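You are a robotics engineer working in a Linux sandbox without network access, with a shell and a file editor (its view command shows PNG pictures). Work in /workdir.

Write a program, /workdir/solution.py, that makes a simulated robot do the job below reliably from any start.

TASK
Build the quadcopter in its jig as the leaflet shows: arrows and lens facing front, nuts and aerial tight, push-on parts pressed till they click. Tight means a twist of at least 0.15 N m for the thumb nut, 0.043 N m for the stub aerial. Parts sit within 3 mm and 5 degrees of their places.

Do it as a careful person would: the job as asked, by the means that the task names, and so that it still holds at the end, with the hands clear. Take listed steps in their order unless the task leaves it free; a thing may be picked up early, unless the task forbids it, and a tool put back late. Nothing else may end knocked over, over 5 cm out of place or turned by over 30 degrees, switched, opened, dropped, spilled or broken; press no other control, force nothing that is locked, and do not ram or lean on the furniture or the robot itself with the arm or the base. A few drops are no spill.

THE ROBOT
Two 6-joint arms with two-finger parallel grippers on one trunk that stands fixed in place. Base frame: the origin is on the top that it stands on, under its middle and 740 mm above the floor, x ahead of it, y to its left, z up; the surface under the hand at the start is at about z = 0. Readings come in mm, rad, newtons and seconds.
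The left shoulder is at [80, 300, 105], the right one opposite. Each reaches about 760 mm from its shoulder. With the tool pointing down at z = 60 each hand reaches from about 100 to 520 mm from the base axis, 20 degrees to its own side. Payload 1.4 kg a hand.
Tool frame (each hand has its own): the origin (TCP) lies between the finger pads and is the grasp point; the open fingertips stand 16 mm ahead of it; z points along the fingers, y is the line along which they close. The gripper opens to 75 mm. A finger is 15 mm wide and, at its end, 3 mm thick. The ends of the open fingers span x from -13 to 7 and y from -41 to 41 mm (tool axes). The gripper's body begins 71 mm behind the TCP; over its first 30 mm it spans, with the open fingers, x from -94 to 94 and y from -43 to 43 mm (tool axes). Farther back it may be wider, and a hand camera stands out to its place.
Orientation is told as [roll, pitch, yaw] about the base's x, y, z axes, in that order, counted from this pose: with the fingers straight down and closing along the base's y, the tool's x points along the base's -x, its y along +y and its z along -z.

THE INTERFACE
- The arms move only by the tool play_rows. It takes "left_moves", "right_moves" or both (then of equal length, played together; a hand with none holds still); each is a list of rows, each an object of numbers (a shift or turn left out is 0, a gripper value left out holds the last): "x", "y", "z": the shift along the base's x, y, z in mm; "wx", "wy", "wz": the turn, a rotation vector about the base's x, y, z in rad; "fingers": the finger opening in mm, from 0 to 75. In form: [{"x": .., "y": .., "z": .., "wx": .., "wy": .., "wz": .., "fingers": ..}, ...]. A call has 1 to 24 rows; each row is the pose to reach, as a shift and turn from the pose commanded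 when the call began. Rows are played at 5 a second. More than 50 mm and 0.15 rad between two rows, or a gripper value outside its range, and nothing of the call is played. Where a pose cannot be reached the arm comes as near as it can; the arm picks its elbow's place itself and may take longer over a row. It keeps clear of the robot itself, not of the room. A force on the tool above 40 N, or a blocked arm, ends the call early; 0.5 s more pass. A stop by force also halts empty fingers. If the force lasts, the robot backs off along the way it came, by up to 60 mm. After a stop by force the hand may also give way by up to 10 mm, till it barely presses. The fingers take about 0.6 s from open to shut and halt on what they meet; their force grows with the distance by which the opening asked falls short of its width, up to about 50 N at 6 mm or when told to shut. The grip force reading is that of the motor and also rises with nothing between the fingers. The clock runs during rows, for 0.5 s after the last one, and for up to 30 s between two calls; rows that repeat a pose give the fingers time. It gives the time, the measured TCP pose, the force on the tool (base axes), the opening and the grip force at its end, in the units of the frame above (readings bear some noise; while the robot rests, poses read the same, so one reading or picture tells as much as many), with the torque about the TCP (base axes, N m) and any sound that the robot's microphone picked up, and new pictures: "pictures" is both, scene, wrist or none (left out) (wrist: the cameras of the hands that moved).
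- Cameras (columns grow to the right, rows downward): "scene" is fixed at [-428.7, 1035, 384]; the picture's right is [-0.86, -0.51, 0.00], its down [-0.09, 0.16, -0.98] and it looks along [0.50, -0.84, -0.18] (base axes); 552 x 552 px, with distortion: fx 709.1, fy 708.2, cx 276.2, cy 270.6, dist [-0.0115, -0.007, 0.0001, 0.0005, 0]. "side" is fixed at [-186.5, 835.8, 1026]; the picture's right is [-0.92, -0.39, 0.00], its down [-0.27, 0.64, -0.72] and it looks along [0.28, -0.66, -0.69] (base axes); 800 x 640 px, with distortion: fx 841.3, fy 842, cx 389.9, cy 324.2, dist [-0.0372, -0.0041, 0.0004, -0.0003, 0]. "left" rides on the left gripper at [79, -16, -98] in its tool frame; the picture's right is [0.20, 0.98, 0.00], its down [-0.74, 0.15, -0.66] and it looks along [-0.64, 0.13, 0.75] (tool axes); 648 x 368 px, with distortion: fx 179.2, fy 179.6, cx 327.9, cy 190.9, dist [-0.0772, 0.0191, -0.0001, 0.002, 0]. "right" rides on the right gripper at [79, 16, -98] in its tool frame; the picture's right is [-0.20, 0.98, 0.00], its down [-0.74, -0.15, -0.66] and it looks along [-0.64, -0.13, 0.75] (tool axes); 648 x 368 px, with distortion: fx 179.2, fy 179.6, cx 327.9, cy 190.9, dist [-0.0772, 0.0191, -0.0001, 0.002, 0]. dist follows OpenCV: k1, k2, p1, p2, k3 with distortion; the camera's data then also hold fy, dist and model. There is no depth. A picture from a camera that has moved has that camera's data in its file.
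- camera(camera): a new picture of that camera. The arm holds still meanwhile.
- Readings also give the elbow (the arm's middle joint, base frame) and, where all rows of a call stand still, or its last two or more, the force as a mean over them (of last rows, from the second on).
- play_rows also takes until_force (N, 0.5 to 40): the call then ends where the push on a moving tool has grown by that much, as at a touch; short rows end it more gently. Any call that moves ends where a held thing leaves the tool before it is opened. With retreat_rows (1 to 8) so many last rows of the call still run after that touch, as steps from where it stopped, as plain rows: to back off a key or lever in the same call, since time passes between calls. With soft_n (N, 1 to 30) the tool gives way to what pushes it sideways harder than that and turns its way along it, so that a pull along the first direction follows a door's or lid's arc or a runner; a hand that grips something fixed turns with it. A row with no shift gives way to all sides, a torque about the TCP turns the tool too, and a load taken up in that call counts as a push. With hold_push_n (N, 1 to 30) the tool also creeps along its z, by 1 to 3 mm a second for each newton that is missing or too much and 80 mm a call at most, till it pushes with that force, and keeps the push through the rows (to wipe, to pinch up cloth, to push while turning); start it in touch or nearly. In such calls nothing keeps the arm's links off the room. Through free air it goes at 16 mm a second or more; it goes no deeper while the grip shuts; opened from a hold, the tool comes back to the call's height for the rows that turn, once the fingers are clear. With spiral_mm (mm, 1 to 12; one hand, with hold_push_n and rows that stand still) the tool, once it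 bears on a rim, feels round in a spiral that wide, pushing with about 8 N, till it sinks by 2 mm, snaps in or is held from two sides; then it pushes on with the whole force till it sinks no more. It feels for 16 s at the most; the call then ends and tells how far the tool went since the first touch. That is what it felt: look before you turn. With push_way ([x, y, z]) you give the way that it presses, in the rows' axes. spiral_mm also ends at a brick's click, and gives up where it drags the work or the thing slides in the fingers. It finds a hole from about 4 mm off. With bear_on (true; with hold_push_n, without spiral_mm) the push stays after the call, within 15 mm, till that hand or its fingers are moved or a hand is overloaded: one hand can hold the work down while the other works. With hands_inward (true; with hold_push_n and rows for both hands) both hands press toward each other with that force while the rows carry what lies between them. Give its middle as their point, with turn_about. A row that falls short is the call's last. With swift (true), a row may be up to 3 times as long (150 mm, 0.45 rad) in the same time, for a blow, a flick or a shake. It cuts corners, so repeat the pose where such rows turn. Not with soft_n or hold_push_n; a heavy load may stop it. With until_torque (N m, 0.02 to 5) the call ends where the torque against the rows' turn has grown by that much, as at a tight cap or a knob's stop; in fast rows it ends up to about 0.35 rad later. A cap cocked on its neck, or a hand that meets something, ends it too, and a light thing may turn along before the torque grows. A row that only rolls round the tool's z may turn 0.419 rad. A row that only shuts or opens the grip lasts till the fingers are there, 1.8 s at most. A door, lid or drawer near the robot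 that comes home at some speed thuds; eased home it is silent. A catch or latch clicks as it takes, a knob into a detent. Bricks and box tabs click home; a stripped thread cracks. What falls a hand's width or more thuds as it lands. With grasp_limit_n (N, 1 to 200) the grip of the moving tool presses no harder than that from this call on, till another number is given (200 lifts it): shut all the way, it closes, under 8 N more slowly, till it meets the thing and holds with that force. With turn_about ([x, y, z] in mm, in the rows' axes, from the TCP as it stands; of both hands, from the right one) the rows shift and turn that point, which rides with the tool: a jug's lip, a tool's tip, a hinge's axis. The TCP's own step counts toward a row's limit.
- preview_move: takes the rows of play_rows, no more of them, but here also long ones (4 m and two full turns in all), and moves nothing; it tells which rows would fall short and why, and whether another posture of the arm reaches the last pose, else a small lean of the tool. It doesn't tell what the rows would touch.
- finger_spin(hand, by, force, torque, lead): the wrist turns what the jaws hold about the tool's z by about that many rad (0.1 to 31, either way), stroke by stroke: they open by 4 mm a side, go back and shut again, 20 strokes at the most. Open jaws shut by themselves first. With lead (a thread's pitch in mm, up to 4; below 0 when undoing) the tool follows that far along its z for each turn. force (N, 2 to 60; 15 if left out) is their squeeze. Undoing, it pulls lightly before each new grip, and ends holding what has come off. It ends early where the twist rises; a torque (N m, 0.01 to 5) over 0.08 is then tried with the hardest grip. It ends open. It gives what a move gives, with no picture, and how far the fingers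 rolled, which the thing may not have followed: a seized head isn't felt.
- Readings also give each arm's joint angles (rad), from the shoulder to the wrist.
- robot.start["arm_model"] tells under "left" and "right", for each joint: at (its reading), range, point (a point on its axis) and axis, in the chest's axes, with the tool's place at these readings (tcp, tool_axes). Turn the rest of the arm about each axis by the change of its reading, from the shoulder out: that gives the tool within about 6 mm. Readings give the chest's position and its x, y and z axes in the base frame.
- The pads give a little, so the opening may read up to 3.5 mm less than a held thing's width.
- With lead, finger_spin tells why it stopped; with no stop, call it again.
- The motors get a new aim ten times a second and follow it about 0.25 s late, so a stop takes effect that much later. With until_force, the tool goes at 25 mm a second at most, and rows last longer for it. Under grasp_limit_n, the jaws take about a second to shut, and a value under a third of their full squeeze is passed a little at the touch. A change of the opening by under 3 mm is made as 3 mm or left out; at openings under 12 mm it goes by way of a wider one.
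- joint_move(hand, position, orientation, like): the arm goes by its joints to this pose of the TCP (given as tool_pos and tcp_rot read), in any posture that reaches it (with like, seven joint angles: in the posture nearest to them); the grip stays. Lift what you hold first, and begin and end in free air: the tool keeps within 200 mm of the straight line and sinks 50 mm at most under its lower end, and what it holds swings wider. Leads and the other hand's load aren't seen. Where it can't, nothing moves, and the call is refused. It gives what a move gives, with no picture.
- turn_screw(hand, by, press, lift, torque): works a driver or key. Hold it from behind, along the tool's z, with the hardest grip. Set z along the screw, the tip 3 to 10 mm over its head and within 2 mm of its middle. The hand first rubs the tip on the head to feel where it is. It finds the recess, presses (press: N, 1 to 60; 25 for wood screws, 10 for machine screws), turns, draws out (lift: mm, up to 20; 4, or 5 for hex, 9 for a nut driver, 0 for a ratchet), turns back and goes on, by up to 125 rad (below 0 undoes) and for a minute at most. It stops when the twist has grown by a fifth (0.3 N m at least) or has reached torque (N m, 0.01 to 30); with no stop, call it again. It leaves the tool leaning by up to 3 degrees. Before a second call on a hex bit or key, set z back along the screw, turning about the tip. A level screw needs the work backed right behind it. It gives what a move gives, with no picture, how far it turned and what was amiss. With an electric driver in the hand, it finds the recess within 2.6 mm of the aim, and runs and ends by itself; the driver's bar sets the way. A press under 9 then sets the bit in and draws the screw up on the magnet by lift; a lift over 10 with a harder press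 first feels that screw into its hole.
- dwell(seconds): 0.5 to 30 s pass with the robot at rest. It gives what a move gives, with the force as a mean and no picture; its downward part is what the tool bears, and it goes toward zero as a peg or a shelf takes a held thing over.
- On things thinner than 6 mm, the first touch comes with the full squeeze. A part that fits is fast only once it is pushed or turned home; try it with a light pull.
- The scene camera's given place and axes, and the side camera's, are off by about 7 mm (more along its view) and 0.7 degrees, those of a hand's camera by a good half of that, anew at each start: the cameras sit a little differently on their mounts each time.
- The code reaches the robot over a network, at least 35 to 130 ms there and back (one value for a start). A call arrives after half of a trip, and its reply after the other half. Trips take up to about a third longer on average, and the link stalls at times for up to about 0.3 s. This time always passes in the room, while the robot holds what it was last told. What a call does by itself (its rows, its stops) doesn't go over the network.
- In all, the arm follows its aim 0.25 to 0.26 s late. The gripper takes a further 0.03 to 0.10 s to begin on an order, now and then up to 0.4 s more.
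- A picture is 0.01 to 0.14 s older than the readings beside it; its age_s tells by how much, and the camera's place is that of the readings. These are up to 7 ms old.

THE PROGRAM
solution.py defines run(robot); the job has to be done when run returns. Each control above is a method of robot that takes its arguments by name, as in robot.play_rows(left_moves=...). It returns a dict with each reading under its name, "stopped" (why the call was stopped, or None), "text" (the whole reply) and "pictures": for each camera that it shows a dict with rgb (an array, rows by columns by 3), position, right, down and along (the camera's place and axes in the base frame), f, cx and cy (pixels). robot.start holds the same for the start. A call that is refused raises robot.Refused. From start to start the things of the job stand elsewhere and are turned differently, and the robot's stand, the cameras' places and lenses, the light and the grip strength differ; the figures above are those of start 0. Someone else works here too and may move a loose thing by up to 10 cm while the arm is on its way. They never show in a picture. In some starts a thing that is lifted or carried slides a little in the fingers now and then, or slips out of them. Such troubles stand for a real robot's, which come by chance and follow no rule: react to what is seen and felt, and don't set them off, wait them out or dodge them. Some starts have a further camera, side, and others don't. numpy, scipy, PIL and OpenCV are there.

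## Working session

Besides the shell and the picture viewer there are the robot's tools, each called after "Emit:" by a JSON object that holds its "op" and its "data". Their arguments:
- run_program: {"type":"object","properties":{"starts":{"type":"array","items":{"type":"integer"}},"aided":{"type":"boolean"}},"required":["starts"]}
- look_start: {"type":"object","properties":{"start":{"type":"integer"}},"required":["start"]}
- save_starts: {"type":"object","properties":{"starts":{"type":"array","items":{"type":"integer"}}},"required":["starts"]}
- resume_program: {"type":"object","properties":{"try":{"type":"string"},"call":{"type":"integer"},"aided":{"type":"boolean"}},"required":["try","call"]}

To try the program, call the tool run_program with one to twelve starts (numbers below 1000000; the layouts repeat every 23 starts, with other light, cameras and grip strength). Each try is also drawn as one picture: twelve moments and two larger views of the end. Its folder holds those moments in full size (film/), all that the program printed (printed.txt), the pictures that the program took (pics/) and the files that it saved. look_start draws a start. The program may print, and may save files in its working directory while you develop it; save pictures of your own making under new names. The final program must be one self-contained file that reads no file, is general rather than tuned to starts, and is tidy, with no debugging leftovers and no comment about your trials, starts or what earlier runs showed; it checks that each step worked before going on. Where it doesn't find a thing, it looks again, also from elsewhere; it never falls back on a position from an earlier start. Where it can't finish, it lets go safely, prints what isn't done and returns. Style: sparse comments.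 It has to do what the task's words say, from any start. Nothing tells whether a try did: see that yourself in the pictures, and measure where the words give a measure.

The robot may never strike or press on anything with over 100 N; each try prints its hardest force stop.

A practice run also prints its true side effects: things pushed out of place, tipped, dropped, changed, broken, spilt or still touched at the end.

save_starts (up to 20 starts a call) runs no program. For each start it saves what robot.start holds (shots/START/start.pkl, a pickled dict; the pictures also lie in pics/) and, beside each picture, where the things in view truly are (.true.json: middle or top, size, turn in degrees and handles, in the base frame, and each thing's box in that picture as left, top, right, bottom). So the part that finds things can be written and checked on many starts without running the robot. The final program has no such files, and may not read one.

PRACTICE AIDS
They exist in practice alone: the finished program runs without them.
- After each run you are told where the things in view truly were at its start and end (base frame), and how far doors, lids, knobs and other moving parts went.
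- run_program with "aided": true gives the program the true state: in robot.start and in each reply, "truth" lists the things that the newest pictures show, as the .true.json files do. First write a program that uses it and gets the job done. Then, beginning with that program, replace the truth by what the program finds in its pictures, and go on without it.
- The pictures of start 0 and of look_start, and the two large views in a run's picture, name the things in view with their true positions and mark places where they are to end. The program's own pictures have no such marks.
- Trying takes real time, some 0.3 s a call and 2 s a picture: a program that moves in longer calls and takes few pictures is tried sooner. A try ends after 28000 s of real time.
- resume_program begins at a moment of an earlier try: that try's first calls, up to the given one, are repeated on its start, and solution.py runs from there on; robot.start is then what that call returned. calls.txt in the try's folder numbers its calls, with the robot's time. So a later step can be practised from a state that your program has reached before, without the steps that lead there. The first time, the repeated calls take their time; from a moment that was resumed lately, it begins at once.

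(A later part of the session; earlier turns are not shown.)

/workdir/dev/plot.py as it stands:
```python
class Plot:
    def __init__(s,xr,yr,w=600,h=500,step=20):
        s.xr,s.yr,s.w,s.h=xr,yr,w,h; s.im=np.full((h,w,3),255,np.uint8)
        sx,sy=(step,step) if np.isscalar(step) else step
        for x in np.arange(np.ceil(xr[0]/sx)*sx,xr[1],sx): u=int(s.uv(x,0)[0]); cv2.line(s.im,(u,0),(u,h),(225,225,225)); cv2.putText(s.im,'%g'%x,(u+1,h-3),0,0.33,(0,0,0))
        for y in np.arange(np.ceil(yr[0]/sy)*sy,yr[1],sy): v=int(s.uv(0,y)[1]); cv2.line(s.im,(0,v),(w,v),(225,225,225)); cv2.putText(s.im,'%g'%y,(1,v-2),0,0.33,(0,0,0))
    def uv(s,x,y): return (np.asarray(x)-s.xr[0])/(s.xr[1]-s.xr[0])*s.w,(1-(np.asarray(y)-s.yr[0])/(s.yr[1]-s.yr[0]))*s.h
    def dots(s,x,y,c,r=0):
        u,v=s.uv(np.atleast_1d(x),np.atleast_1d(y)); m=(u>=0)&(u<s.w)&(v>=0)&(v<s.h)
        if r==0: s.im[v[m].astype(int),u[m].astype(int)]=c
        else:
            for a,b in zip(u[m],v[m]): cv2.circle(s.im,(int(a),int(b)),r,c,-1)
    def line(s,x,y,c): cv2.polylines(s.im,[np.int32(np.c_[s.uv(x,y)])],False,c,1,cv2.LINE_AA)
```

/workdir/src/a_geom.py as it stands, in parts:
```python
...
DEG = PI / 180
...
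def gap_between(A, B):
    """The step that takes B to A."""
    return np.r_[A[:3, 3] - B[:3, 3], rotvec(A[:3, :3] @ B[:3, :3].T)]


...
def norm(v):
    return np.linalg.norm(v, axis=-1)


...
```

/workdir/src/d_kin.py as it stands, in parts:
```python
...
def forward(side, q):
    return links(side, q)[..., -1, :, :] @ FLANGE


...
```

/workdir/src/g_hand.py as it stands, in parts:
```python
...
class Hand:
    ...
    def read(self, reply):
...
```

```bash
cd /workdir && free -m; cat /sys/fs/cgroup/memory.max /sys/fs/cgroup/memory.peak /sys/fs/cgroup/memory.events 2>/dev/null; for s in 27 35 37; do ls runs/034_start$s; tail -3 runs/034_start$s/printed.txt; tail -2 runs/034_start$s/calls.txt; done; du -sh runs; df -h /workdir | tail -1; for s in 24 30 34; do stat -c '%y %n' runs/034_start$s/log.txt runs/034_start$s/ck_*_s0.pkl; done
```

```text
               total        used        free      shared  buff/cache   available
Mem:            3984         363        3496          13         368        3620
Swap:              0           0           0
log.txt
pics
printed.txt
solution.py
calls.txt
film
film.png
log.txt
pics
printed.txt
solution.py
56 145.6 s play_rows
57 146.4 s play_rows
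log.txt
pics
printed.txt
solution.py
3.7G	runs
/dev/vda        252G  5.3G   76G   7% /
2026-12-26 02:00:36.826327687 +0000 runs/034_start24/log.txt
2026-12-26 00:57:15.218498413 +0000 runs/034_start24/ck_60_s0.pkl
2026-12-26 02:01:17.842325845 +0000 runs/034_start30/log.txt
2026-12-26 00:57:30.022497748 +0000 runs/034_start30/ck_62_s0.pkl
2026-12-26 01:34:21.442398435 +0000 runs/034_start34/log.txt
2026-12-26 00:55:45.490502442 +0000 runs/034_start34/ck_61_s0.pkltail: cannot open 'runs/034_start27/calls.txt' for reading: No such file or directory
tail: cannot open 'runs/034_start37/calls.txt' for reading: No such file or directory
```

```bash
cd /workdir && for s in 24 30; do echo "--- $s"; grep -E '^(==|Trying|While|held up|blocked|clearing|gone)' runs/034_start$s/log.txt | cut -c1-170; done
```

```text
--- 24
== motor arm [173. 133.] left last cost 1.8 pen 0.0 tilt 0/0 t 184.2
== motor arm [384. 214.] left last cost 2.2 pen 0.0 tilt 9/9 t 280.8
== motor arm [301. 333.] left last cost 0.3 pen 0.0 tilt 0/0 t 320.2
== motor arm [213. -30.] right last cost 0.9 pen 0.0 tilt 0/0 t 243.3
held up  [0.87 0.81 0.75 1.42 1.55 1.61] [0.87 0.79 0.76 1.48 1.55 1.61]
Trying again: the right arm was held up on its way.
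held up  [1.13 0.45 1.58 1.04 1.6  0.56] [1.1  0.48 1.54 1.01 1.55 0.52]
While recovering: the right arm was held up on its way.
== motor arm [157.  -1.] left last cost 0.3 pen 0.0 tilt 0/0 t 363.2
== power board [ 315. -106.] left last cost 1.0 pen 0.0 tilt 9/9 t 459.7
== thumb nut [219. 355.] left last cost 2.5 pen 0.0 tilt 0/0 t 513.6
== thumb nut [322. 451.] left last cost 3.0 pen 0.0 tilt 9/9 t 679.7
== thumb nut [166. 485.] left last cost 2.5 pen 0.0 tilt 0/0 t 844.1
== thumb nut [441. 442.] left last cost 2.5 pen 0.0 tilt 0/0 t 1002.1
== flight controller [ 212. -260.] right via cost 4.5 pen 0.0 tilt 0/0 t 413.7
== flight controller [170.  -1.] left last cost 0.3 pen 0.0 tilt 0/0 t 1180.4
== dome cover [ 601. -249.] right via cost 6.6 pen 0.0 tilt 27/27 t 1218.3
blocked [ 2.   0.9 12.  -0.2 -0.7  0.1] gap 68.8 F [-1.5  0.1 -0.2] 
Trying again: the right hand has met something.
== dome cover [ 604. -248.] right via cost 12.5 pen 0.0 tilt 27/27 t 1316.1
blocked [-2.7  0.6 -3.8  0.   0.6  0.1] gap 68.8 F [ 3.8 -0.4 -0.5] 
Trying again: the right hand has met something.
== dome cover [ 604. -248.] right via cost 18.5 pen 0.0 tilt 27/27 t 1338.7
== dome cover [206. -70.] left last cost 0.4 pen 0.0 tilt 0/0 t 1295.4
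== battery [ 99. 393.] left via cost 9.6 pen 0.0 tilt 36/36 t 1440.0
held up left hand out of reach, approached as far as the arm can: row 3 (row 3: the arm would meet the robot's body; short by 5.0 mm and 0.0 rad) [0.55 0.08 2.3  1.3  1.3
Trying again: the left arm was held up on its way.
== battery [ 99. 394.] left via cost 15.6 pen 0.0 tilt 36/36 t 1457.8
== battery [313. 227.] left last cost 0.7 pen 0.0 tilt 0/0 t 1493.0
== nose camera [594. 365.] left via cost 6.9 pen 0.4 tilt 24/24 t 1542.0
blocked [ 1.6  0.7  4.5  0.2 -0.5 -0.1] gap 35.2 F [5.9 2.4 0.2] 
Trying again: the left hand has met something.
== nose camera [597. 363.] left via cost 7.5 pen 0.4 tilt 30/30 t 1575.7
== nose camera [204.   1.] left last cost 0.7 pen 0.0 tilt 9/9 t 1619.0
Trying again: the nose camera does not go into its place.
== nose camera [206.   0.] right last cost 0.7 pen 0.0 tilt 9/9 t 1386.9
Trying again: the nose camera does not go into its place.
== nose camera [206. -85.] right last cost 3.2 pen 0.0 tilt 18/18 t 1935.2
== positioning puck [ 279. -225.] right via cost 8.3 pen 0.0 tilt 40/40 t 2017.6
== positioning puck [171.  -2.] left last cost 0.3 pen 0.0 tilt 0/0 t 1777.9
== stub aerial [414. 509.] left last cost 5.5 pen 0.0 tilt 0/0 t 2109.8
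== orange propeller [ 452. -321.] right via cost 4.7 pen 0.0 tilt 0/0 t 2068.5
== orange propeller [169.  -1.] left last cost 0.4 pen 0.0 tilt 0/0 t 2231.5
== teal propeller [121. -89.] right last cost 1.5 pen 0.0 tilt 9/9 t 2274.8
held up  [ 0.79  0.9   0.68  1.39  1.7  -1.66] [ 0.79  0.91  0.66  1.45  1.7  -1.66]
Trying again: the right arm was held up on its way.
held up  [ 1.31  0.    2.08  1.05  1.68 -1.36] [ 1.3  -0.01  2.09  0.98  1.7  -1.37]
While recovering: the right arm was held up on its way.
== teal propeller [195. -84.] left last cost 2.3 pen 0.0 tilt 18/18 t 2320.4
== orange propeller [ 290. -373.] right last cost 5.8 pen 0.0 tilt 27/27 t 2375.5
== teal propeller [ 489. -214.] right via cost 7.5 pen 0.0 tilt 36/36 t 2500.0
== teal propeller [194.  82.] left last cost 0.3 pen 0.0 tilt 0/0 t 2427.4
--- 30
== motor arm [212.   8.] left last cost 1.8 pen 0.0 tilt 0/0 t 193.8
== motor arm [449. 352.] left last cost 2.4 pen 0.0 tilt 9/9 t 294.5
== motor arm [458. 203.] left last cost 0.6 pen 0.0 tilt 0/0 t 339.2
== motor arm [277. 164.] left via cost 4.7 pen 0.0 tilt 9/9 t 391.6
== motor arm [266. 181.] left last cost 0.3 pen 0.0 tilt 0/0 t 431.4
== power board [ 300. -222.] right last cost 1.0 pen 0.0 tilt 9/9 t 256.2
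== thumb nut [316. 305.] left last cost 2.6 pen 0.0 tilt 0/0 t 478.4
== thumb nut [300. 439.] left last cost 3.7 pen 0.0 tilt 9/9 t 710.6
== thumb nut [202. 332.] left last cost 2.6 pen 0.0 tilt 0/0 t 900.8
== thumb nut [130. 315.] left via cost 11.6 pen 2.1 tilt 23/23 t 1073.3
== thumb nut [220.  -3.] left last cost 2.5 pen 0.0 tilt 0/0 t 1120.5
== flight controller [ 433. -223.] right last cost 1.0 pen 0.0 tilt 9/9 t 529.8
== dome cover [ 365. -387.] right last cost 1.5 pen 0.0 tilt 9/9 t 1386.8
== battery [208. 226.] left last cost 1.0 pen 0.0 tilt 9/9 t 1340.3
Trying again: the battery does not go into its place.
== battery [312. 204.] left last cost 1.0 pen 0.0 tilt 9/9 t 1618.3
== nose camera [489. 445.] left via cost 6.7 pen 0.0 tilt 27/27 t 1671.4
== nose camera [171.   1.] right last cost 0.7 pen 0.0 tilt 9/9 t 1449.2
== positioning puck [206. -74.] left via cost 8.2 pen 0.0 tilt 40/40 t 1724.3
== positioning puck [313. 201.] left last cost 0.3 pen 0.0 tilt 0/0 t 1900.8
== stub aerial [245. 434.] left via cost 16.8 pen 0.0 tilt 14/14 t 1956.8
== stub aerial [226. 182.] right via cost 12.1 pen 0.0 tilt 46/46 t 1853.8
blocked [-0.1 -2.4  2.6 -0.5  0.3 -0.1] gap 27.0 F [-1.2 -1.3 -0.3] 
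Trying again: the right hand has met something.
== stub aerial [226. 184.] left via cost 12.3 pen 0.0 tilt 44/48 t 2003.9
== stub aerial [192.  83.] right last cost 3.1 pen 0.0 tilt 9/9 t 2035.5
== orange propeller [ 433. -412.] right via cost 5.4 pen 0.0 tilt 18/18 t 2202.3
== orange propeller [169.  -0.] left last cost 0.4 pen 0.0 tilt 0/0 t 2073.8
== teal propeller [ 122. -169.] right last cost 1.4 pen 0.0 tilt 9/9 t 2257.1
== orange propeller [ 193. -234.] right via cost 4.8 pen 0.0 tilt 9/9 t 2409.0
== orange propeller [ 313. -215.] right last cost 0.4 pen 0.0 tilt 0/0 t 2446.1
== teal propeller [ 482. -299.] right last cost 1.5 pen 0.0 tilt 9/9 t 2530.3
```

```bash
cd /workdir && cat > dev/pl.py <<'E'
exec(open('dev/lib.py').read())
P=pickle.load(open('runs/%s/plays.pkl'%sys.argv[1],'rb'))
a,b=map(float,sys.argv[2:4])
for p in P:
    if a<=p['t']<=b:
        T=forward(p['side'],p['q']); d=gap_between(T,forward(p['side'],p['aims'][-1]))
        print(p['n'],p['t'],p['side'][0],'rows',len(p['aims']),'q',p['q'].round(2),'dq',((p['q']-p['aims'][-1])/DEG).round(1),'at',T[:3,3].round(),'d',d[:3].round(1),'F',p['force'],p['gap'],p['how'] or '',p['said'][:110])
E
grep -n -B8 -A6 'held up  \[0.87' runs/034_start24/log.txt | cut -c1-200; python dev/pl.py 034_start24 355 400 | grep ' r rows' | cut -c1-220
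```

```text
37-lowered [-1.2 -0.1  0.3  0.  -0.1 -0. ] gap 15.2 F [2.7 0.2 3.6]  TRUE [[236.0, -12.0, 14.0], -106.0, 0, [0.0, 28.0]]
38-## step 3 call 132 cpu 94
39-== motor arm [213. -30.] right last cost 0.9 pen 0.0 tilt 0/0 t 243.3
40-hover #18 sup 0.72 ext 809 match 0.38 shown 1.00 [ 1.4  0.6  0.   0.  -0.  -0.4] gap 30.8 F [-0.6  0.3  0.2]
41-closed #19 sup 0.65 ext 856 match 0.40 shown 0.99 [-0.5 -0.1  0.   0.  -0.  -0.1] gap 15.2 F [0.1 0.1 0.8] [ 0.1 -0.8 -0.2 -0.1  0.2  0.2]
42-goal [287.9 149.9  30. ]
43-slow  [0.87 0.81 0.74 1.42 1.55 1.61] [0.87 0.79 0.76 1.48 1.55 1.61]
44-then [0.87 0.81 0.75 1.42 1.55 1.61]
45:held up  [0.87 0.81 0.75 1.42 1.55 1.61] [0.87 0.79 0.76 1.48 1.55 1.61]
46-Trying again: the right arm was held up on its way.
47-slow  [1.13 0.45 1.58 1.04 1.61 0.56] [1.1  0.48 1.54 1.01 1.55 0.52]
48-then [1.13 0.45 1.58 1.04 1.6  0.56]
49-held up  [1.13 0.45 1.58 1.04 1.6  0.56] [1.1  0.48 1.54 1.01 1.55 0.52]
50-While recovering: the right arm was held up on its way.
51-held #20 sup 0.74 ext 855 match 0.44 shown 0.98 [-0.   0.1  0.1 -0.  -0.2 -0.1] [0.96 0.87] slid 0.0
135 366.6 r rows 12 q [0.73 0.56 1.32 1.42 1.31 0.64] dq [-0.3 -0.6  0.7 -0.6  0.1 -0.2] at [268. -21.  92.] d [ 1.4 -1.6  0.4] F [-1.5 -0.5 -0.1] 75.2  
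136 367.6 r rows 1 q [0.73 0.56 1.32 1.42 1.31 0.64] dq [-0.2 -0.5  0.5 -0.5  0.1 -0.1] at [268. -21.  92.] d [ 0.8 -1.   0.5] F [-0.7 -0.7  0.4] 75.2  
137 369.5 r rows 3 q [0.73 0.56 1.32 1.42 1.31 0.64] dq [-0.2 -0.5  0.5 -0.5  0.1 -0.1] at [268. -21.  92.] d [ 0.8 -1.   0.5] F [-0.6 -1.1 -0.4] 30.8  
138 373.1 r rows 14 q [ 1.12  0.5   1.43  1.11  1.54 -0.22] dq [-0.2  0.4  0.   0.3 -0.2  0.3] at [230.  41.  63.] d [-0.5 -1.8 -2.2] F [0.1 0.4 0.3] 30.8  
139 374.7 r rows 4 q [ 1.13  0.51  1.49  1.03  1.54 -0.22] dq [-0.1 -0.5  0.   0.1 -0.2  0.3] at [229.  43.  45.] d [-0.3  0.3  3.1] F [-0.3 -0.1 -0.3] 30.8  
140 376.0 r rows 1 q [ 1.13  0.51  1.49  1.03  1.54 -0.22] dq [-0.1 -0.4 -0.1  0.1 -0.2  0.3] at [229.  43.  45.] d [0.1 0.3 2.9] F [-0.6  0.3  0.2] 30.8  
141 377.4 r rows 2 q [ 1.12  0.53  1.52  0.97  1.55 -0.22] dq [ 0.2 -0.5  0.  -0.  -0.1 -0.1] at [231.  43.  28.] d [-1.4  1.5  3.4] F [-0.7 -0.1  0.2] 30.8  
142 378.3 r rows 1 q [ 1.12  0.54  1.52  0.98  1.55 -0.22] dq [ 0.2 -0.  -0.1  0.2  0.2  0.1] at [233.  42.  26.] d [-1.   0.4  0.7] F [-2.5 -3.9  0.4] 30.8  
143 379.2 r rows 1 q [ 1.11  0.54  1.52  0.97  1.54 -0.22] dq [ 0.2  0.6 -0.3  0.1  0.2  0.1] at [234.  43.  26.] d [-0.4  0.6 -2.6] F [0.7 1.3 0.1] 30.8  
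144 380.4 r rows 2 q [ 1.12  0.53  1.54  0.95  1.54 -0.22] dq [ 0.   0.4 -0.2  0.2  0.1  0.1] at [232.  43.  23.] d [ 0.1 -0.1 -1.3] F [ 0.1 -0.2  0.2] 30.8  
145 381.4 r rows 1 q [ 1.12  0.54  1.54  0.95  1.54 -0.22] dq [-0.2 -0.4  0.2  0.   0.1 -0.2] at [233.  44.  23.] d [ 1.2 -1.4  1.4] F [-1.1 -0.8  0.4] 30.8  
146 382.3 r rows 1 q [ 1.12  0.54  1.53  0.95  1.55 -0.21] dq [-0.1 -0.4  0.2 -0.2  0.1  0. ] at [232.  44.  22.] d [ 1.1 -0.   1.7] F [-0.3 -1.5  0.9] 30.8  
147 383.8 r rows 3 q [ 1.12  0.54  1.53  0.95  1.55 -0.21] dq [-0.1 -0.4  0.2 -0.2 -0.   0. ] at [232.  44.  22.] d [0.8 0.3 1.6] F [-0.2  0.8 -0.2] 15.2  
148 384.8 r rows 1 q [ 1.12  0.54  1.53  0.95  1.55 -0.21] dq [-0.1 -0.4  0.2 -0.2 -0.   0. ] at [232.  44.  22.] d [0.8 0.3 1.6] F [0.1 0.1 0.8] 15.2  
149 386.3 r rows 3 q [ 1.12  0.52  1.48  1.02  1.55 -0.22] dq [-0.1  0.5  0.6 -0.7 -0.1 -0. ] at [232.  43.  41.] d [ 0.4 -0.8 -5.4] F [-0.4 -1.1 -0.6] 15.2  
150 391.2 r rows 20 q [0.87 0.81 0.74 1.42 1.55 1.61] dq [ 0.1  0.8 -0.8 -3.8  0.1 -0.2] at [344. 111. 116.] d [11.6 14.1  0. ] F [3.7 3.6 0.8] 15.2  
151 392.8 r rows 4 q [0.87 0.81 0.75 1.42 1.55 1.61] dq [ 0.1  0.7 -0.4 -3.9  0.2 -0.1] at [344. 110. 114.] d [10.8 13.5 -1.7] F [ 0.9  0.2 -0.5] 15.2  
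152 397.1 r rows 14 q [1.13 0.45 1.58 1.04 1.61 0.56] dq [ 1.9 -1.3  2.1  1.8  3.3  2.4] at [197.  35.  45.] d [-11.  -13.4  -1.3] F [1.3 3.  0.3] 15.2  
153 398.9 r rows 4 q [1.13 0.45 1.58 1.04 1.6  0.56] dq [ 1.8 -1.3  2.1  1.8  3.2  2.5] at [197.  35.  45.] d [-11.  -13.4  -1.5] F [ 0.7  0.4 -0.3] 15.2  
```

```bash
cd /workdir && cat > /tmp/q.py <<'E'
exec(open('dev/lib.py').read())
rows=[]
for f in glob.glob('runs/034_*/plays.pkl'):
    P=pickle.load(open(f,'rb'))
    for k,p in enumerate(P):
        d=(p['q']-p['aims'][-1])/DEG
        prev=[x for x in P[max(0,k-30):k] if x['side']==p['side']]
        if abs(d).max()>2.2 and norm(p['force'])<7 and not p['how'] and prev and abs(prev[-1]['q']-prev[-1]['aims'][-1]).max()<1.8*DEG:
            print(f[14:16],p['n'],p['side'][0],len(p['aims']),'from',p['q0'].round(2),'aim',p['aims'][-1].round(2),'dq',d.round(1),'F',p['force'],p['said'][:120])
        if len(p['aims'])>5 and not p['how']: rows.append(np.r_[p['aims'][-1],d])
R=np.array(rows)
for lo in np.arange(1.3,1.54,0.02):
    m=(R[:,3]>=lo)&(R[:,3]<lo+0.02); print('%.2f'%lo,m.sum(),np.percentile(R[m,9],[0,25,50,75,100]).round(1) if m.any() else '')
E
python /tmp/q.py | cut -c1-260
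```

```text
36 218 l 2 from [-0.06  1.07  0.59  1.28  1.35 -1.06] aim [-0.06  1.11  0.45  1.38  1.35 -1.06] dq [-0.  -1.8  3.  -2.1  0.  -0.1] F [-2.7  0.4 -1.6] 
36 483 r 14 from [0.17 0.73 0.92 1.04 1.5  1.75] aim [0.36 0.05 1.86 1.43 1.27 0.81] dq [ 0.7  4.6  0.5 -5.7 -1.   0.6] F [ 1.2 -0.6  0.4] 
36 700 r 6 from [0.06 0.66 1.11 0.88 1.25 1.74] aim [0.11 0.91 0.62 1.2  1.36 1.45] dq [-0.7 -3.4  4.6 -0.7  0.6  0.6] F [-3.5 -1.9  3. ] 
36 705 r 14 from [0.17 0.74 0.9  1.06 1.5  1.74] aim [0.36 0.05 1.86 1.43 1.27 0.81] dq [ 0.7  3.5  0.4 -4.1 -0.6  0.3] F [ 0.1  0.2 -0.3] 
36 820 r 14 from [0.17 0.73 0.93 1.05 1.51 1.75] aim [0.36 0.05 1.86 1.43 1.27 0.81] dq [ 0.8  3.4  0.7 -4.6 -0.8  0.7] F [ 0.9  0.5 -0.1] 
36 988 r 14 from [0.17 0.73 0.93 1.04 1.5  1.75] aim [0.36 0.05 1.86 1.43 1.27 0.81] dq [ 0.8  3.2  0.7 -4.2 -0.8  0.4] F [-1.  -0.2 -0.7] 
36 1097 r 6 from [0.06 0.66 1.11 0.88 1.24 1.74] aim [0.11 0.91 0.62 1.2  1.36 1.45] dq [-0.8 -2.4  2.7  0.7  0.7  0.4] F [-5.4 -1.8  1.3] 
36 1102 r 14 from [0.17 0.73 0.93 1.04 1.51 1.75] aim [0.36 0.05 1.86 1.43 1.27 0.81] dq [ 0.9  3.6  0.6 -4.6 -0.9  0.6] F [ 0.5  0.1 -0.1] 
36 1322 r 14 from [0.1  0.87 0.65 1.22 1.37 1.45] aim [0.36 0.05 1.86 1.43 1.27 0.81] dq [ 0.3  1.3  1.5 -3.2  0.2  1. ] F [ 0.3  0.1 -1.3] 
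36 1377 r 6 from [0.06 0.66 1.12 0.87 1.25 1.74] aim [0.11 0.91 0.62 1.2  1.36 1.45] dq [-0.8 -2.4  2.5  0.7  0.2  0.4] F [ 0.5 -2.   5. ] 
36 1382 r 14 from [0.17 0.73 0.91 1.05 1.51 1.74] aim [0.36 0.05 1.86 1.43 1.27 0.81] dq [ 0.6  3.4  0.9 -4.7 -0.9  0.6] F [1.1 0.7 0.7] 
36 1442 r 14 from [0.17 0.72 0.94 1.03 1.51 1.75] aim [0.36 0.05 1.86 1.43 1.27 0.81] dq [ 0.9  3.6  0.6 -4.6 -0.5  0.8] F [0.5 0.7 0.2] 
36 1497 r 6 from [0.06 0.66 1.11 0.88 1.25 1.74] aim [0.11 0.91 0.62 1.2  1.36 1.45] dq [-0.6 -2.8  3.1  0.3  1.1  0.4] F [-5.5 -1.4  2.9] 
36 1502 r 14 from [0.17 0.73 0.93 1.04 1.5  1.75] aim [0.36 0.05 1.86 1.43 1.27 0.81] dq [ 0.8  3.6  0.9 -4.7 -0.7  0.7] F [ 2.2 -0.1 -0.8] 
36 1557 r 6 from [0.06 0.65 1.12 0.87 1.24 1.73] aim [0.11 0.91 0.62 1.2  1.36 1.45] dq [-0.7 -3.   3.7 -0.   0.6  0.8] F [-4.1 -2.6  2.4] 
36 1836 r 14 from [0.17 0.73 0.93 1.04 1.5  1.75] aim [0.36 0.05 1.86 1.43 1.27 0.81] dq [ 1.   3.3  0.9 -4.7 -0.5  1. ] F [1.8 1.  0.5] 
36 1951 r 14 from [0.17 0.73 0.92 1.05 1.5  1.75] aim [0.36 0.05 1.86 1.43 1.27 0.81] dq [ 1.   3.3  0.5 -4.4 -0.6  0.8] F [0.8 0.3 0. ] 
36 2113 r 32 from [ 0.15  0.76  0.89  1.08  1.93 -1.6 ] aim [0.06 0.67 1.13 0.86 1.26 1.74] dq [ 0.2  0.   0.6  2.6  0.1 -0.7] F [-2.8  0.5  0. ] 
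36 2119 r 14 from [0.17 0.73 0.93 1.05 1.5  1.74] aim [0.36 0.05 1.86 1.43 1.27 0.81] dq [-0.2  2.5 -1.3 -1.9 -1.8 -0.2] F [0.5 0.  0.6] 
36 2282 r 6 from [0.06 0.65 1.12 0.86 1.24 1.74] aim [0.11 0.91 0.62 1.2  1.36 1.45] dq [-0.6 -2.3  2.4  0.8  0.7  0.2] F [-1.7 -1.6  2.1] 
36 2285 r 14 from [0.1  0.87 0.65 1.22 1.37 1.45] aim [0.36 0.05 1.86 1.43 1.27 0.81] dq [ 0.3  1.4  1.4 -3.   0.5  0.6] F [0.8 0.5 0.4] 
36 2394 r 6 from [0.06 0.66 1.1  0.89 1.24 1.74] aim [0.11 0.91 0.62 1.2  1.36 1.45] dq [-0.8 -2.6  2.7  0.5  0.7  0. ] F [-4.  -1.8  2.3] 
36 2398 r 14 from [0.17 0.72 0.94 1.03 1.5  1.75] aim [0.36 0.05 1.86 1.43 1.27 0.81] dq [ 0.7  3.1  1.  -4.4 -0.9  0.7] F [-0.8 -0.3  0.6] 
36 2453 r 6 from [0.06 0.66 1.11 0.87 1.24 1.74] aim [0.11 0.91 0.62 1.2  1.36 1.45] dq [-0.7 -2.4  2.4  0.7  0.6  0.4] F [-2.  -2.1  3.4] 
36 2458 r 14 from [0.17 0.72 0.93 1.04 1.51 1.75] aim [0.36 0.05 1.86 1.43 1.27 0.81] dq [ 0.9  3.4  0.7 -4.2 -0.6  0.6] F [1.9 0.3 0.4] 
36 2680 r 14 from [0.17 0.72 0.93 1.04 1.51 1.75] aim [0.36 0.05 1.86 1.43 1.27 0.81] dq [ 1.2  3.4  0.7 -4.5 -0.3  1. ] F [0.7 0.2 0.3] 
36 2735 r 6 from [0.06 0.66 1.11 0.87 1.25 1.74] aim [0.11 0.91 0.62 1.2  1.36 1.45] dq [-0.8 -2.5  2.8  0.4  0.3  0.2] F [-5.5 -2.7  1.9] 
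36 2738 r 14 from [0.1  0.86 0.67 1.21 1.36 1.45] aim [0.36 0.05 1.86 1.43 1.27 0.81] dq [ 0.3  1.2  1.3 -3.   0.2  0.9] F [ 0.3  0.  -0.2] 
36 2833 r 5 from [ 0.69  0.57  1.33  1.21  1.55 -0.9 ] aim [ 0.69  0.6   1.35  1.19  1.53 -0.9 ] dq [-0.  -2.4 -1.   0.6  1.2 -0.1] F [ 0.5 -0.1  6.7] 
36 3255 r 6 from [0.25 0.73 1.04 1.34 1.54 0.94] aim [0.25 0.77 1.06 1.33 1.58 0.94] dq [-0.1 -2.6 -0.7  0.2 -1.6 -0. ] F [-0.8 -0.3  6.1] 
30 552 r 5 from [0.73 0.8  0.93 1.33 1.65 0.77] aim [0.73 0.84 0.95 1.32 1.66 0.77] dq [ 0.  -2.6 -1.   0.1 -0.7  0. ] F [ 0.3 -0.3  6.9] 
28 132 l 12 from [-0.48  0.49  1.59  1.14  1.62 -0.18] aim [-0.82  0.84  0.71  1.5   1.75 -1.57] dq [ 0.2 -0.3  0.3 -4.  -0.3  0.2] F [-0.3  0.3 -0.7] 
28 463 l 10 from [-0.39  0.73  1.06  1.41  1.27  1.19] aim [-0.19  0.8   0.97  1.5   1.45  0.65] dq [-0.4  0.3 -0.7 -3.6 -0.6  0.1] F [-1.   0.4 -0.5] stops so far: 2, the hardest at 46 N
28 501 l 10 from [-0.39  0.73  1.05  1.41  1.28  1.19] aim [-0.2   0.8   0.96  1.5   1.45  0.66] dq [-0.1  0.2 -0.4 -3.5 -0.4  0.5] F [-3.1  0.8 -1. ] stops so far: 2, the hardest at 46 N
28 2085 l 9 from [-1.34  0.32  1.78  0.97  1.44  1.52] aim [-1.02  0.87  0.64  1.51  1.44  1.87] dq [-0.1  0.5 -0.8 -3.6  0.  -0.5] F [-1.9  3.4 -1.8] stops so far: 2, the hardest at 46 N
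28 2376 r 3 from [ 0.49  0.6   1.17  1.15  1.29 -1.06] aim [ 0.49  0.61  1.06  1.25  1.29 -1.06] dq [ 0.   0.5  2.2 -1.9  0.   0. ] F [-1.2 -0.9 -2.6] stops so far: 2, the hardest at 46 N
28 2433 l 1 from [-0.73  0.94  0.58  1.18  1.94  0.81] aim [-0.73  0.99  0.47  1.25  1.94  0.81] dq [-0.  -1.4  3.9 -2.2  0.1  0.1] F [-3.6  3.6 -2.8] stops so far: 2, the hardest at 46 N
28 2487 r 5 from [ 0.61  0.64  0.96  1.5   1.57 -0.98] aim [ 0.6   0.85  0.82  1.43  1.57 -0.99] dq [ 0.1 -1.2 -1.3  2.2 -0.1  0.4] F [-2.  -0.8  3.8] stops so far: 2, the hardest at 46 N
28 2491 r 4 from [ 0.6   0.85  0.75  1.49  1.57 -0.99] aim [ 0.55  0.73  0.86  1.51  1.57 -1.03] dq [-0.1  2.1  1.2 -2.2 -0.2 -0.3] F [ 1.1 -0.4 -0.5] stops so far: 2, the hardest at 46 N
28 2545 r 4 from [0.43 0.59 1.2  1.29 1.57 1.98] aim [0.43 0.6  1.11 1.38 1.57 1.98] dq [ 0.   0.2  2.9 -2.4 -0.1  0.1] F [-0.8 -1.  -1. ] stops so far: 2, the hardest at 46 N
28 2598 r 4 from [ 0.37  0.47  1.37  0.99  0.97 -1.14] aim [ 0.37  0.46  1.29  1.08  0.98 -1.13] dq [-0.   0.5  2.8 -2.3 -0.1 -0.2] F [-0.5 -0.7 -1. ] stops so far: 2, the hardest at 46 N
28 2630 l 13 from [-0.48  0.71  1.04  1.34  1.44 -1.64] aim [-0.97  0.83  0.65  1.49  1.47 -0.94] dq [ 0.2 -1.   1.7 -2.6  0.  -0.1] F [0.9 0.1 1.1] stops so far: 2, the hardest at 46 N
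28 3582 r 5 from [0.06 0.01 2.08 1.09 1.57 0.82] aim [ 0.06 -0.02  1.92  1.28  1.56  0.82] dq [ 0.   0.1  1.   2.2  1.3 -0.3] F [-0.8 -0.8 -1.6] stops so far: 2, the hardest at 46 N
24 150 r 20 from [ 1.12  0.52  1.48  1.02  1.55 -0.22] aim [0.87 0.8  0.76 1.48 1.55 1.61] dq [ 0.1  0.8 -0.8 -3.8  0.1 -0.2] F [3.7 3.6 0.8] 
24 568 r 5 from [-0.15  0.68  1.11  1.    1.24  1.7 ] aim [-0.11  1.02  0.67  1.24  1.1   1.77] dq [-0.1 -1.6  2.6 -2.3  0.3 -0.1] F [-5.4  0.2 -1.7] 
24 631 l 5 from [0.55 0.01 2.22 1.45 1.33 0.37] aim [0.55 0.11 2.33 1.25 1.33 0.36] dq [-0.2 -1.5 -1.7  3.   0.3  0.1] F [0.  0.  0.4] left hand out of reach, approached as far as the arm can: row 3 (row 3: the arm would meet the robot's body; short by 5.
24 1137 l 1 from [-0.75  0.89  0.71  1.48  1.58  0.01] aim [-0.75  0.92  0.63  1.54  1.58  0.02] dq [-0.1 -0.7  1.3 -3.8 -0.  -0.4] F [-2.5  2.8 -2. ] 
24 1202 r 30 from [ 0.97 -0.3   2.42  0.86  1.4   1.81] aim [ 0.8   0.78  0.79  1.46  1.7  -1.66] dq [ 0.2  0.  -0.5 -2.4 -0.2  0.5] F [-0.8 -0.4 -1.4] 
24 1207 r 11 from [ 0.8   0.77  0.8   1.42  1.7  -1.66] aim [ 1.3  -0.02  2.1   0.98  1.69 -1.37] dq [ 0.4  1.  -0.7  4.  -1.   0.7] F [1.4 0.8 0.3] 
24 1241 l 7 from [-0.66  0.84  0.82  1.11  1.6   0.09] aim [-0.66  0.89  0.85  1.14  1.6   0.09] dq [-0.  -2.5 -2.  -1.9  0.2  0.1] F [-1.4  1.2  6.4] 
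1.30 128 [-0.8 -0.2  0.1  0.2  1. ]
1.32 40 [-0.5 -0.1  0.2  0.4  0.9]
1.34 291 [-0.5 -0.   0.1  0.3  0.8]
1.36 262 [-1.1 -0.1  0.   0.2  0.9]
1.38 325 [-1.4 -0.1  0.1  0.3  3.4]
1.40 904 [-1.2 -0.3 -0.1 -0.   2.8]
1.42 365 [-5.7 -0.3 -0.1 -0.   0.7]
1.44 11 [-0.6 -0.3 -0.2 -0.1  0. ]
1.46 6 [-2.4 -1.2 -0.1  0.   0.5]
1.48 16 [-3.8 -1.7 -0.1 -0.   0.3]
1.50 10 [-4.  -1.  -0.6 -0.1  0.7]
1.52 0 
```

```bash
cd /workdir && cat > /tmp/q.py <<'E'
exec(open('dev/lib.py').read())
for f in glob.glob('runs/034_*/plays.pkl'):
    P=pickle.load(open(f,'rb')); last=None
    for k,p in enumerate(P):
        d=(p['q']-p['aims'][-1])/DEG
        if p['aims'][-1][3]>1.445 and not p['how'] and (last is None or p['n']-last>3):
            last=p['n']; print(f[14:16],p['n'],p['side'][0],len(p['aims']),'q3 from %.2f'%p['q0'][3],'aim',p['aims'][-1].round(2),'dq',d.round(1),'z %.0f'%forward(p['side'],p['q'])[2,3])
E
python /tmp/q.py | cut -c1-200 | awk 'NR%2==0' | head -50
```

```text
36 219 l 12 q3 from 1.34 aim [ 0.2   0.96  0.49  1.45  1.75 -1.75] dq [-0.1  0.1  0.3 -0.2 -0.1  0.4] z 124
36 233 l 3 q3 from 1.39 aim [-0.11  1.05  0.56  1.51  1.62  2.  ] dq [-0.  -1.   1.5 -1.4 -0.2 -0.1] z 45
36 249 l 1 q3 from 1.46 aim [-0.11  1.02  0.61  1.46  1.62  2.  ] dq [-0.   0.1 -0.2  0.   0.1  0.1] z 45
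36 283 l 3 q3 from 1.37 aim [-0.11  1.05  0.59  1.48  1.62  2.01] dq [ 0.1 -0.   0.  -0.   0.  -0.2] z 38
36 3104 r 26 q3 from 1.13 aim [ 0.83  0.43  1.2   1.47  1.54 -1.56] dq [ 0.1  0.6 -1.1  0.5 -0.1  0.1] z 149
36 3244 r 6 q3 from 1.12 aim [0.26 0.75 0.85 1.5  1.55 0.96] dq [-0.2 -0.5  0.5 -0.8 -0.1 -0.6] z 110
30 60 r 10 q3 from 1.21 aim [ 1.54 -0.57  2.15  1.49  1.76 -1.07] dq [ 0.7  0.1  0.1 -0.2  0.4  0.3] z 156
30 541 r 10 q3 from 1.04 aim [0.74 0.85 0.7  1.51 1.64 0.76] dq [-0.3 -0.3  0.7 -0.6 -0.   0.2] z 99
30 590 r 4 q3 from 1.40 aim [0.73 0.85 0.69 1.51 1.65 0.75] dq [-0.   0.2 -1.   0.6  0.1 -0.1] z 105
30 708 l 3 q3 from 1.33 aim [-0.64  0.93  0.59  1.47  1.73  0.89] dq [-0.  -0.7  0.7 -1.3  0.  -0.2] z 93
30 1025 r 3 q3 from 1.39 aim [ 0.69  0.61  1.11  1.48  1.38 -1.65] dq [ 0.1 -0.3  0.5 -0.6  0.1 -0.2] z 97
30 1147 r 3 q3 from 1.36 aim [ 0.67  0.8   0.88  1.47  1.7  -1.7 ] dq [-0.  -0.6  0.8 -0.4  0.  -0.3] z 90
30 1260 r 3 q3 from 1.39 aim [0.85 0.8  0.87 1.49 1.38 1.66] dq [-0.  -0.5  0.8 -0.5 -0.2  0.1] z 94
28 262 l 4 q3 from 1.39 aim [-0.76  0.98  0.58  1.48  1.91  1.57] dq [ 0.2 -3.1  5.4 -5.2 -0.1 -4.1] z 75
28 463 l 10 q3 from 1.41 aim [-0.19  0.8   0.97  1.5   1.45  0.65] dq [-0.4  0.3 -0.7 -3.6 -0.6  0.1] z 67
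28 1959 r 24 q3 from 0.86 aim [0.57 0.46 1.19 1.5  1.72 1.86] dq [ 0.1 -0.2  0.2 -0.1 -0.1 -0.1] z 137
28 2265 r 20 q3 from 1.29 aim [ 0.61  0.64  0.96  1.51  1.56 -0.98] dq [ 0.2  0.7 -1.1  0.7 -0.2  0.5] z 129
28 2321 r 29 q3 from 0.97 aim [0.43 0.63 1.01 1.46 1.57 1.98] dq [-0.1  0.   0.2 -0.1  0.3 -0.4] z 120
28 2490 r 1 q3 from 1.47 aim [ 0.6   0.85  0.73  1.52  1.57 -0.98] dq [-0.   0.1  1.6 -1.6 -0.  -0. ] z 90
28 2612 r 17 q3 from 0.37 aim [-0.   -0.23  1.7   1.48  1.57  0.  ] dq [ 1.3  0.1 -1.2  0.1  0.4  0.6] z 208
28 3360 r 4 q3 from 1.36 aim [ 0.83  0.63  1.02  1.45  1.57 -1.55] dq [-0.1 -0.   0.2 -0.5  0.   0. ] z 119
33 127 r 4 q3 from 1.43 aim [ 0.45  0.59  1.17  1.51  1.27 -1.89] dq [-0.1  0.7 -0.2  0.2  0.2 -0.3] z 90
33 2457 r 10 q3 from 1.06 aim [0.48 0.51 1.01 1.51 1.64 0.49] dq [ 0.3  0.  -0.1  0.2  0.3  0. ] z 164
33 2600 r 4 q3 from 1.42 aim [ 0.81  0.67  0.99  1.51  1.57 -1.52] dq [ 0.  -0.5  1.  -0.7  0.2 -0.1] z 109
33 2703 r 11 q3 from 1.43 aim [ 0.47 -0.39  2.07  1.49  1.57 -0.67] dq [ 0.1  0.3 -0.3 -0.2  0.   0.5] z 143
33 2789 r 4 q3 from 1.26 aim [-0.22  0.88  0.72  1.47  1.46 -0.82] dq [ 0.  -0.4  0.7 -0.6 -0.1  0. ] z 81
24 630 l 7 q3 from 1.39 aim [0.55 0.02 2.22 1.45 1.33 0.36] dq [-0.1 -0.1  0.3 -0.5  0.2  0.3] z 87
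24 639 l 6 q3 from 1.39 aim [0.55 0.02 2.22 1.46 1.33 0.37] dq [ 0.4  0.2 -0.3 -0.3  0.1 -0.2] z 87
24 689 l 3 q3 from 1.34 aim [-0.61  0.86  0.78  1.45  1.58  0.96] dq [-0.1 -0.5  0.1  0.   0.1 -0. ] z 83
24 1135 l 7 q3 from 1.47 aim [-0.75  0.89  0.71  1.49  1.58  0.02] dq [ 0.1 -0.2  0.2 -1.3  0.1 -1.7] z 80
```

```bash
cd /workdir && wc -l src/*.py dev/*.py && cat dev/mk.sh dev/full.py dev/common.py
```

```text
    87 src/a_geom.py
   338 src/b_vision.py
   148 src/c_models.py
   167 src/d_kin.py
    83 src/e_room.py
   164 src/f_find.py
   158 src/g_hand.py
   360 src/h_cell.py
   184 src/i_plan.py
    20 src/j_goals.py
   117 src/k_handle.py
   185 src/l_fit.py
    99 src/m_job.py
    18 dev/ba.py
    33 dev/ba2.py
    31 dev/ba3.py
    39 dev/ba4.py
    86 dev/base.py
   101 dev/common.py
     5 dev/dump.py
    42 dev/e1.py
    33 dev/e10.py
    15 dev/e11.py
    25 dev/e12.py
    14 dev/e13.py
    14 dev/e14.py
    20 dev/e15.py
    42 dev/e2.py
    16 dev/e3.py
    27 dev/e4.py
    18 dev/e5.py
     9 dev/e6.py
    19 dev/e7.py
    13 dev/e8.py
     7 dev/e9.py
    50 dev/fing.py
    26 dev/full.py
    33 dev/jigdef.py
    12 dev/k1.py
    20 dev/kin0.py
    12 dev/lf.py
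    32 dev/lib.py
    15 dev/m.py
    16 dev/n.py
    42 dev/partdef.py
     7 dev/pl.py
    13 dev/plot.py
    54 dev/refit.py
    36 dev/t.py
    22 dev/t2.py
    97 dev/tools.py
  3224 total
#!/bin/bash
cd /workdir; cat src/[a-y]_*.py dev/common.py "$@" > solution.py; python -m py_compile solution.py
def true_all(job):
    c=job.cell; out={}
    for h in c.hands:
        for t in h.reply.get('truth',[]):
            if norm(np.array(t['centre'][:2])-c.jig.T[:2,3])<135: out[t['name'],tuple(np.round(np.array(t['centre'][:2])/15))]=t
    return [(t['name'],t['centre'],t['yaw'],t['tilt']) for t in out.values()]
_do_step=Job.do_step
def _ds(self,step):
    try: return _do_step(self,step)
    except GiveUp as e:
        print('!!!! GIVEUP',e)
        if any(h.load for h in self.cell.hands) or len(self.done)<5: raise
        p=[p for p in self.cell.parts if p.kind is step.kind and p.state=='fitted' and p not in self.done]
        return p[0] if p else Part(step.kind,self.goal(step))
Job.do_step=_ds
def run(robot):
    quiet(); robot=Counted(robot); c=Cell(robot); job=Job(c)
    try:
        c.take_stock(); print('missing',[k.name for k in KINDS if c.missing(k)]); checkpoint(job)
        job.build()
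        v=c.look_at(c.hands[0],c.jig.T[:3,3]+30*UP,230); note('final',v,c.jig)
        v=c.look_at(c.hands[1],c.jig.T[:3,3]+30*UP,230); note('final',v,c.jig); print(true_all(job))
        for h in c.hands: c.park(h)
        print('ALL DONE')
    except Exception: traceback.print_exc(file=sys.stdout)
    dump_notes()


import pickle,time,os,sys,traceback
np.set_printoptions(precision=2,suppress=True,linewidth=170)
def slim(v,raw=False):
    v=copy.copy(v); v.raw=np.uint8(v.raw if raw else np.clip(v.image+0.5,0,255)); v.riders=[]
    for k in ('image','tones','bare','free'): v.__dict__.pop(k,None)
    return v.__dict__
import types,io
SOL=types.ModuleType('sol'); sys.modules['sol']=SOL
for _n,_v in list(globals().items()):
    if isinstance(_v,type) and _v.__module__==__name__ or _n in ('Hold','Leg','Step','Thread'): _v.__module__='sol'; setattr(SOL,_n,_v)
SHARED={k.name:k for k in KINDS+[JIG]}; SHARED.update({'m '+k.name:k.model for k in KINDS+[JIG]}); SHARED.update(plate=PLATE,stand=STAND); NAME={id(k.model):k.name for k in KINDS+[JIG]}; NAME.update({id(PLATE):'plate',id(STAND):'stand'})
class Counted:
    def __init__(s,robot,n=0): s.robot,s.n,s.start,s.Refused=robot,n,robot.start,robot.Refused
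    def __getattr__(s,name):
        def call(**k):
            r=getattr(s.robot,name)(**k); s.n+=1; s.last=r; return r
        return call
def save_state(c,robot,tag):
    class P(pickle.Pickler):
        def persistent_id(s,o):
            if o is robot: return 'robot'
            if isinstance(o,Heights) or o is c.ground or any(o is h.reply for h in c.hands): return 'none'
            if isinstance(o,(Kind,Model)):
                for n,v in SHARED.items():
                    if v is o: return n
    with open('ck_%d_%s.pkl'%(robot.n,tag),'wb') as f: P(f).dump(c)
def load_state(path,robot):
    class U(pickle.Unpickler):
        def persistent_load(s,n): return robot if n=='robot' else None if n=='none' else SHARED[n]
    c=U(open(path,'rb')).load(); c.lay_ground()
    for h in c.hands: h.__dict__.setdefault('failed',[]); h.__dict__.setdefault('sounds',[])
    if robot:
        for h in c.hands: h.read(robot.start)
    return c
def resume(robot,folder,n):
    import glob
    robot=Counted(robot,n); return load_state(glob.glob('/workdir/runs/%s/ck_%d_*.pkl'%(folder,n))[0],robot),robot
NOTES=[]
def note(tag,*a):
    out=[tag]
    for x in a:
        if isinstance(x,View):
            NOTES.append((tag,slim(x),[(NAME.get(id(b.model),'plate'),b.T) for b in a if isinstance(b,Body)])); out.append('#%d'%(len(NOTES)-1))
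        elif isinstance(x,Body): out.append('sup %.2f ext %d'%(x.support,x.extent)+(' match %.2f shown %.2f'%(x.match,x.shown) if hasattr(x,'match') else ''))
        elif isinstance(x,Hand): out.append('gap %.1f F %s'%(x.gap,x.force.round(1)))
        elif isinstance(x,np.ndarray) and x.shape==(6,) and abs(x[3:]).max()<0.2 and (x<0).any(): out.append(str(np.r_[x[:3],x[3:]/DEG].round(1)))
        else: out.append(str(x))
    print(*out)
def dump_notes(): pickle.dump(NOTES,open('notes.pkl','wb'))
def best_leg(c,kind,goal):
    plans=[Planner(c,p,goal) for p in c.parts if p.kind is kind and p.state=='loose']
    for P in sorted(plans,key=lambda P:getattr(P.best_leg(),'cost',99)):
        leg=P.first_leg()
        if leg: break
    return leg,P.part
def said(h):
    t=h.reply['text'].split('\n'); return ' | '.join(l for l in t if not l.startswith(('left_','right_','chest','time_s','left joints','right joints')))
def brief(*tags):
    import re
    sys.stdout.flush()

def quiet(): sys.stdout=open('log.txt','w',1)
PLAYS=[]
_play=Hand.play
def _logged(self,aims,fingers=None,look=False,**how):
    a0,q0=self.aim,self.q; r=_play(self,aims,fingers,look,**how); R=self.reply
    PLAYS.append(dict(side=self.side,a0=a0,q0=q0,aims=np.array(aims),q=self.q,how=how,stopped=r,force=self.force,torque=np.array(R[self.side+'_torque']),t=R['time_s'],n=getattr(self.robot,'n',0),said=said(self),fingers=fingers,gap=self.gap))
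    return r
Hand.play=_logged
def dump_notes(): pickle.dump(NOTES,open('notes.pkl','wb')); pickle.dump(PLAYS,open('plays.pkl','wb'))

def tr(h,name,near):
    L=[t for t in h.reply.get('truth',[]) if name in t['name']]
    L.sort(key=lambda t:norm(np.array(t['centre'][:2])-near[:2]))
    return [L[0][k] for k in ('centre','yaw','tilt','foot_top_z')] if L else None
def jac(side,q):
    fr=links(side,q); T=fr[-1]@FLANGE; ax=joint_axes(fr)
    return np.c_[np.cross(ax,T[:3,3]-fr[:,:3,3])/1000,ax]

def checkpoint(job):
    c=job.cell; c.dev=(job.done,job.fast); save_state(c,c.hands[0].robot,'s%d'%len(job.done)); dump_notes(); print('## step',len(job.done),'call',c.hands[0].robot.n,'cpu %.0f'%time.process_time())
def job_of(c):
    job=Job(c)
    if isinstance(getattr(c,'dev',None),tuple) and len(c.dev)==2:
        job.done=c.dev[0]
        if c.dev[1]: job.fast=c.dev[1]
    return job
CURRENT=[None,None]
TRUE_NAME={'battery':'small battery'}
_note=note
def note(tag,*a):
    hs=[x for x in a if isinstance(x,Hand)]
    if hs and CURRENT[0] and tag.strip() in ('lowered','stroke','push') and 'truth' in hs[0].reply:
        a=a+('TRUE',tr(hs[0],CURRENT[0],CURRENT[1]))
    _note(tag,*a)
_fit_part=Fitter.fit_part
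def _fp(self,leg,fussy):
    CURRENT[:]=leg.hand.load.kind.name,leg.target[:3,3]; print('goal',leg.target[:3,3].round(1)); return _fit_part(self,leg,fussy)
Fitter.fit_part=_fp
```

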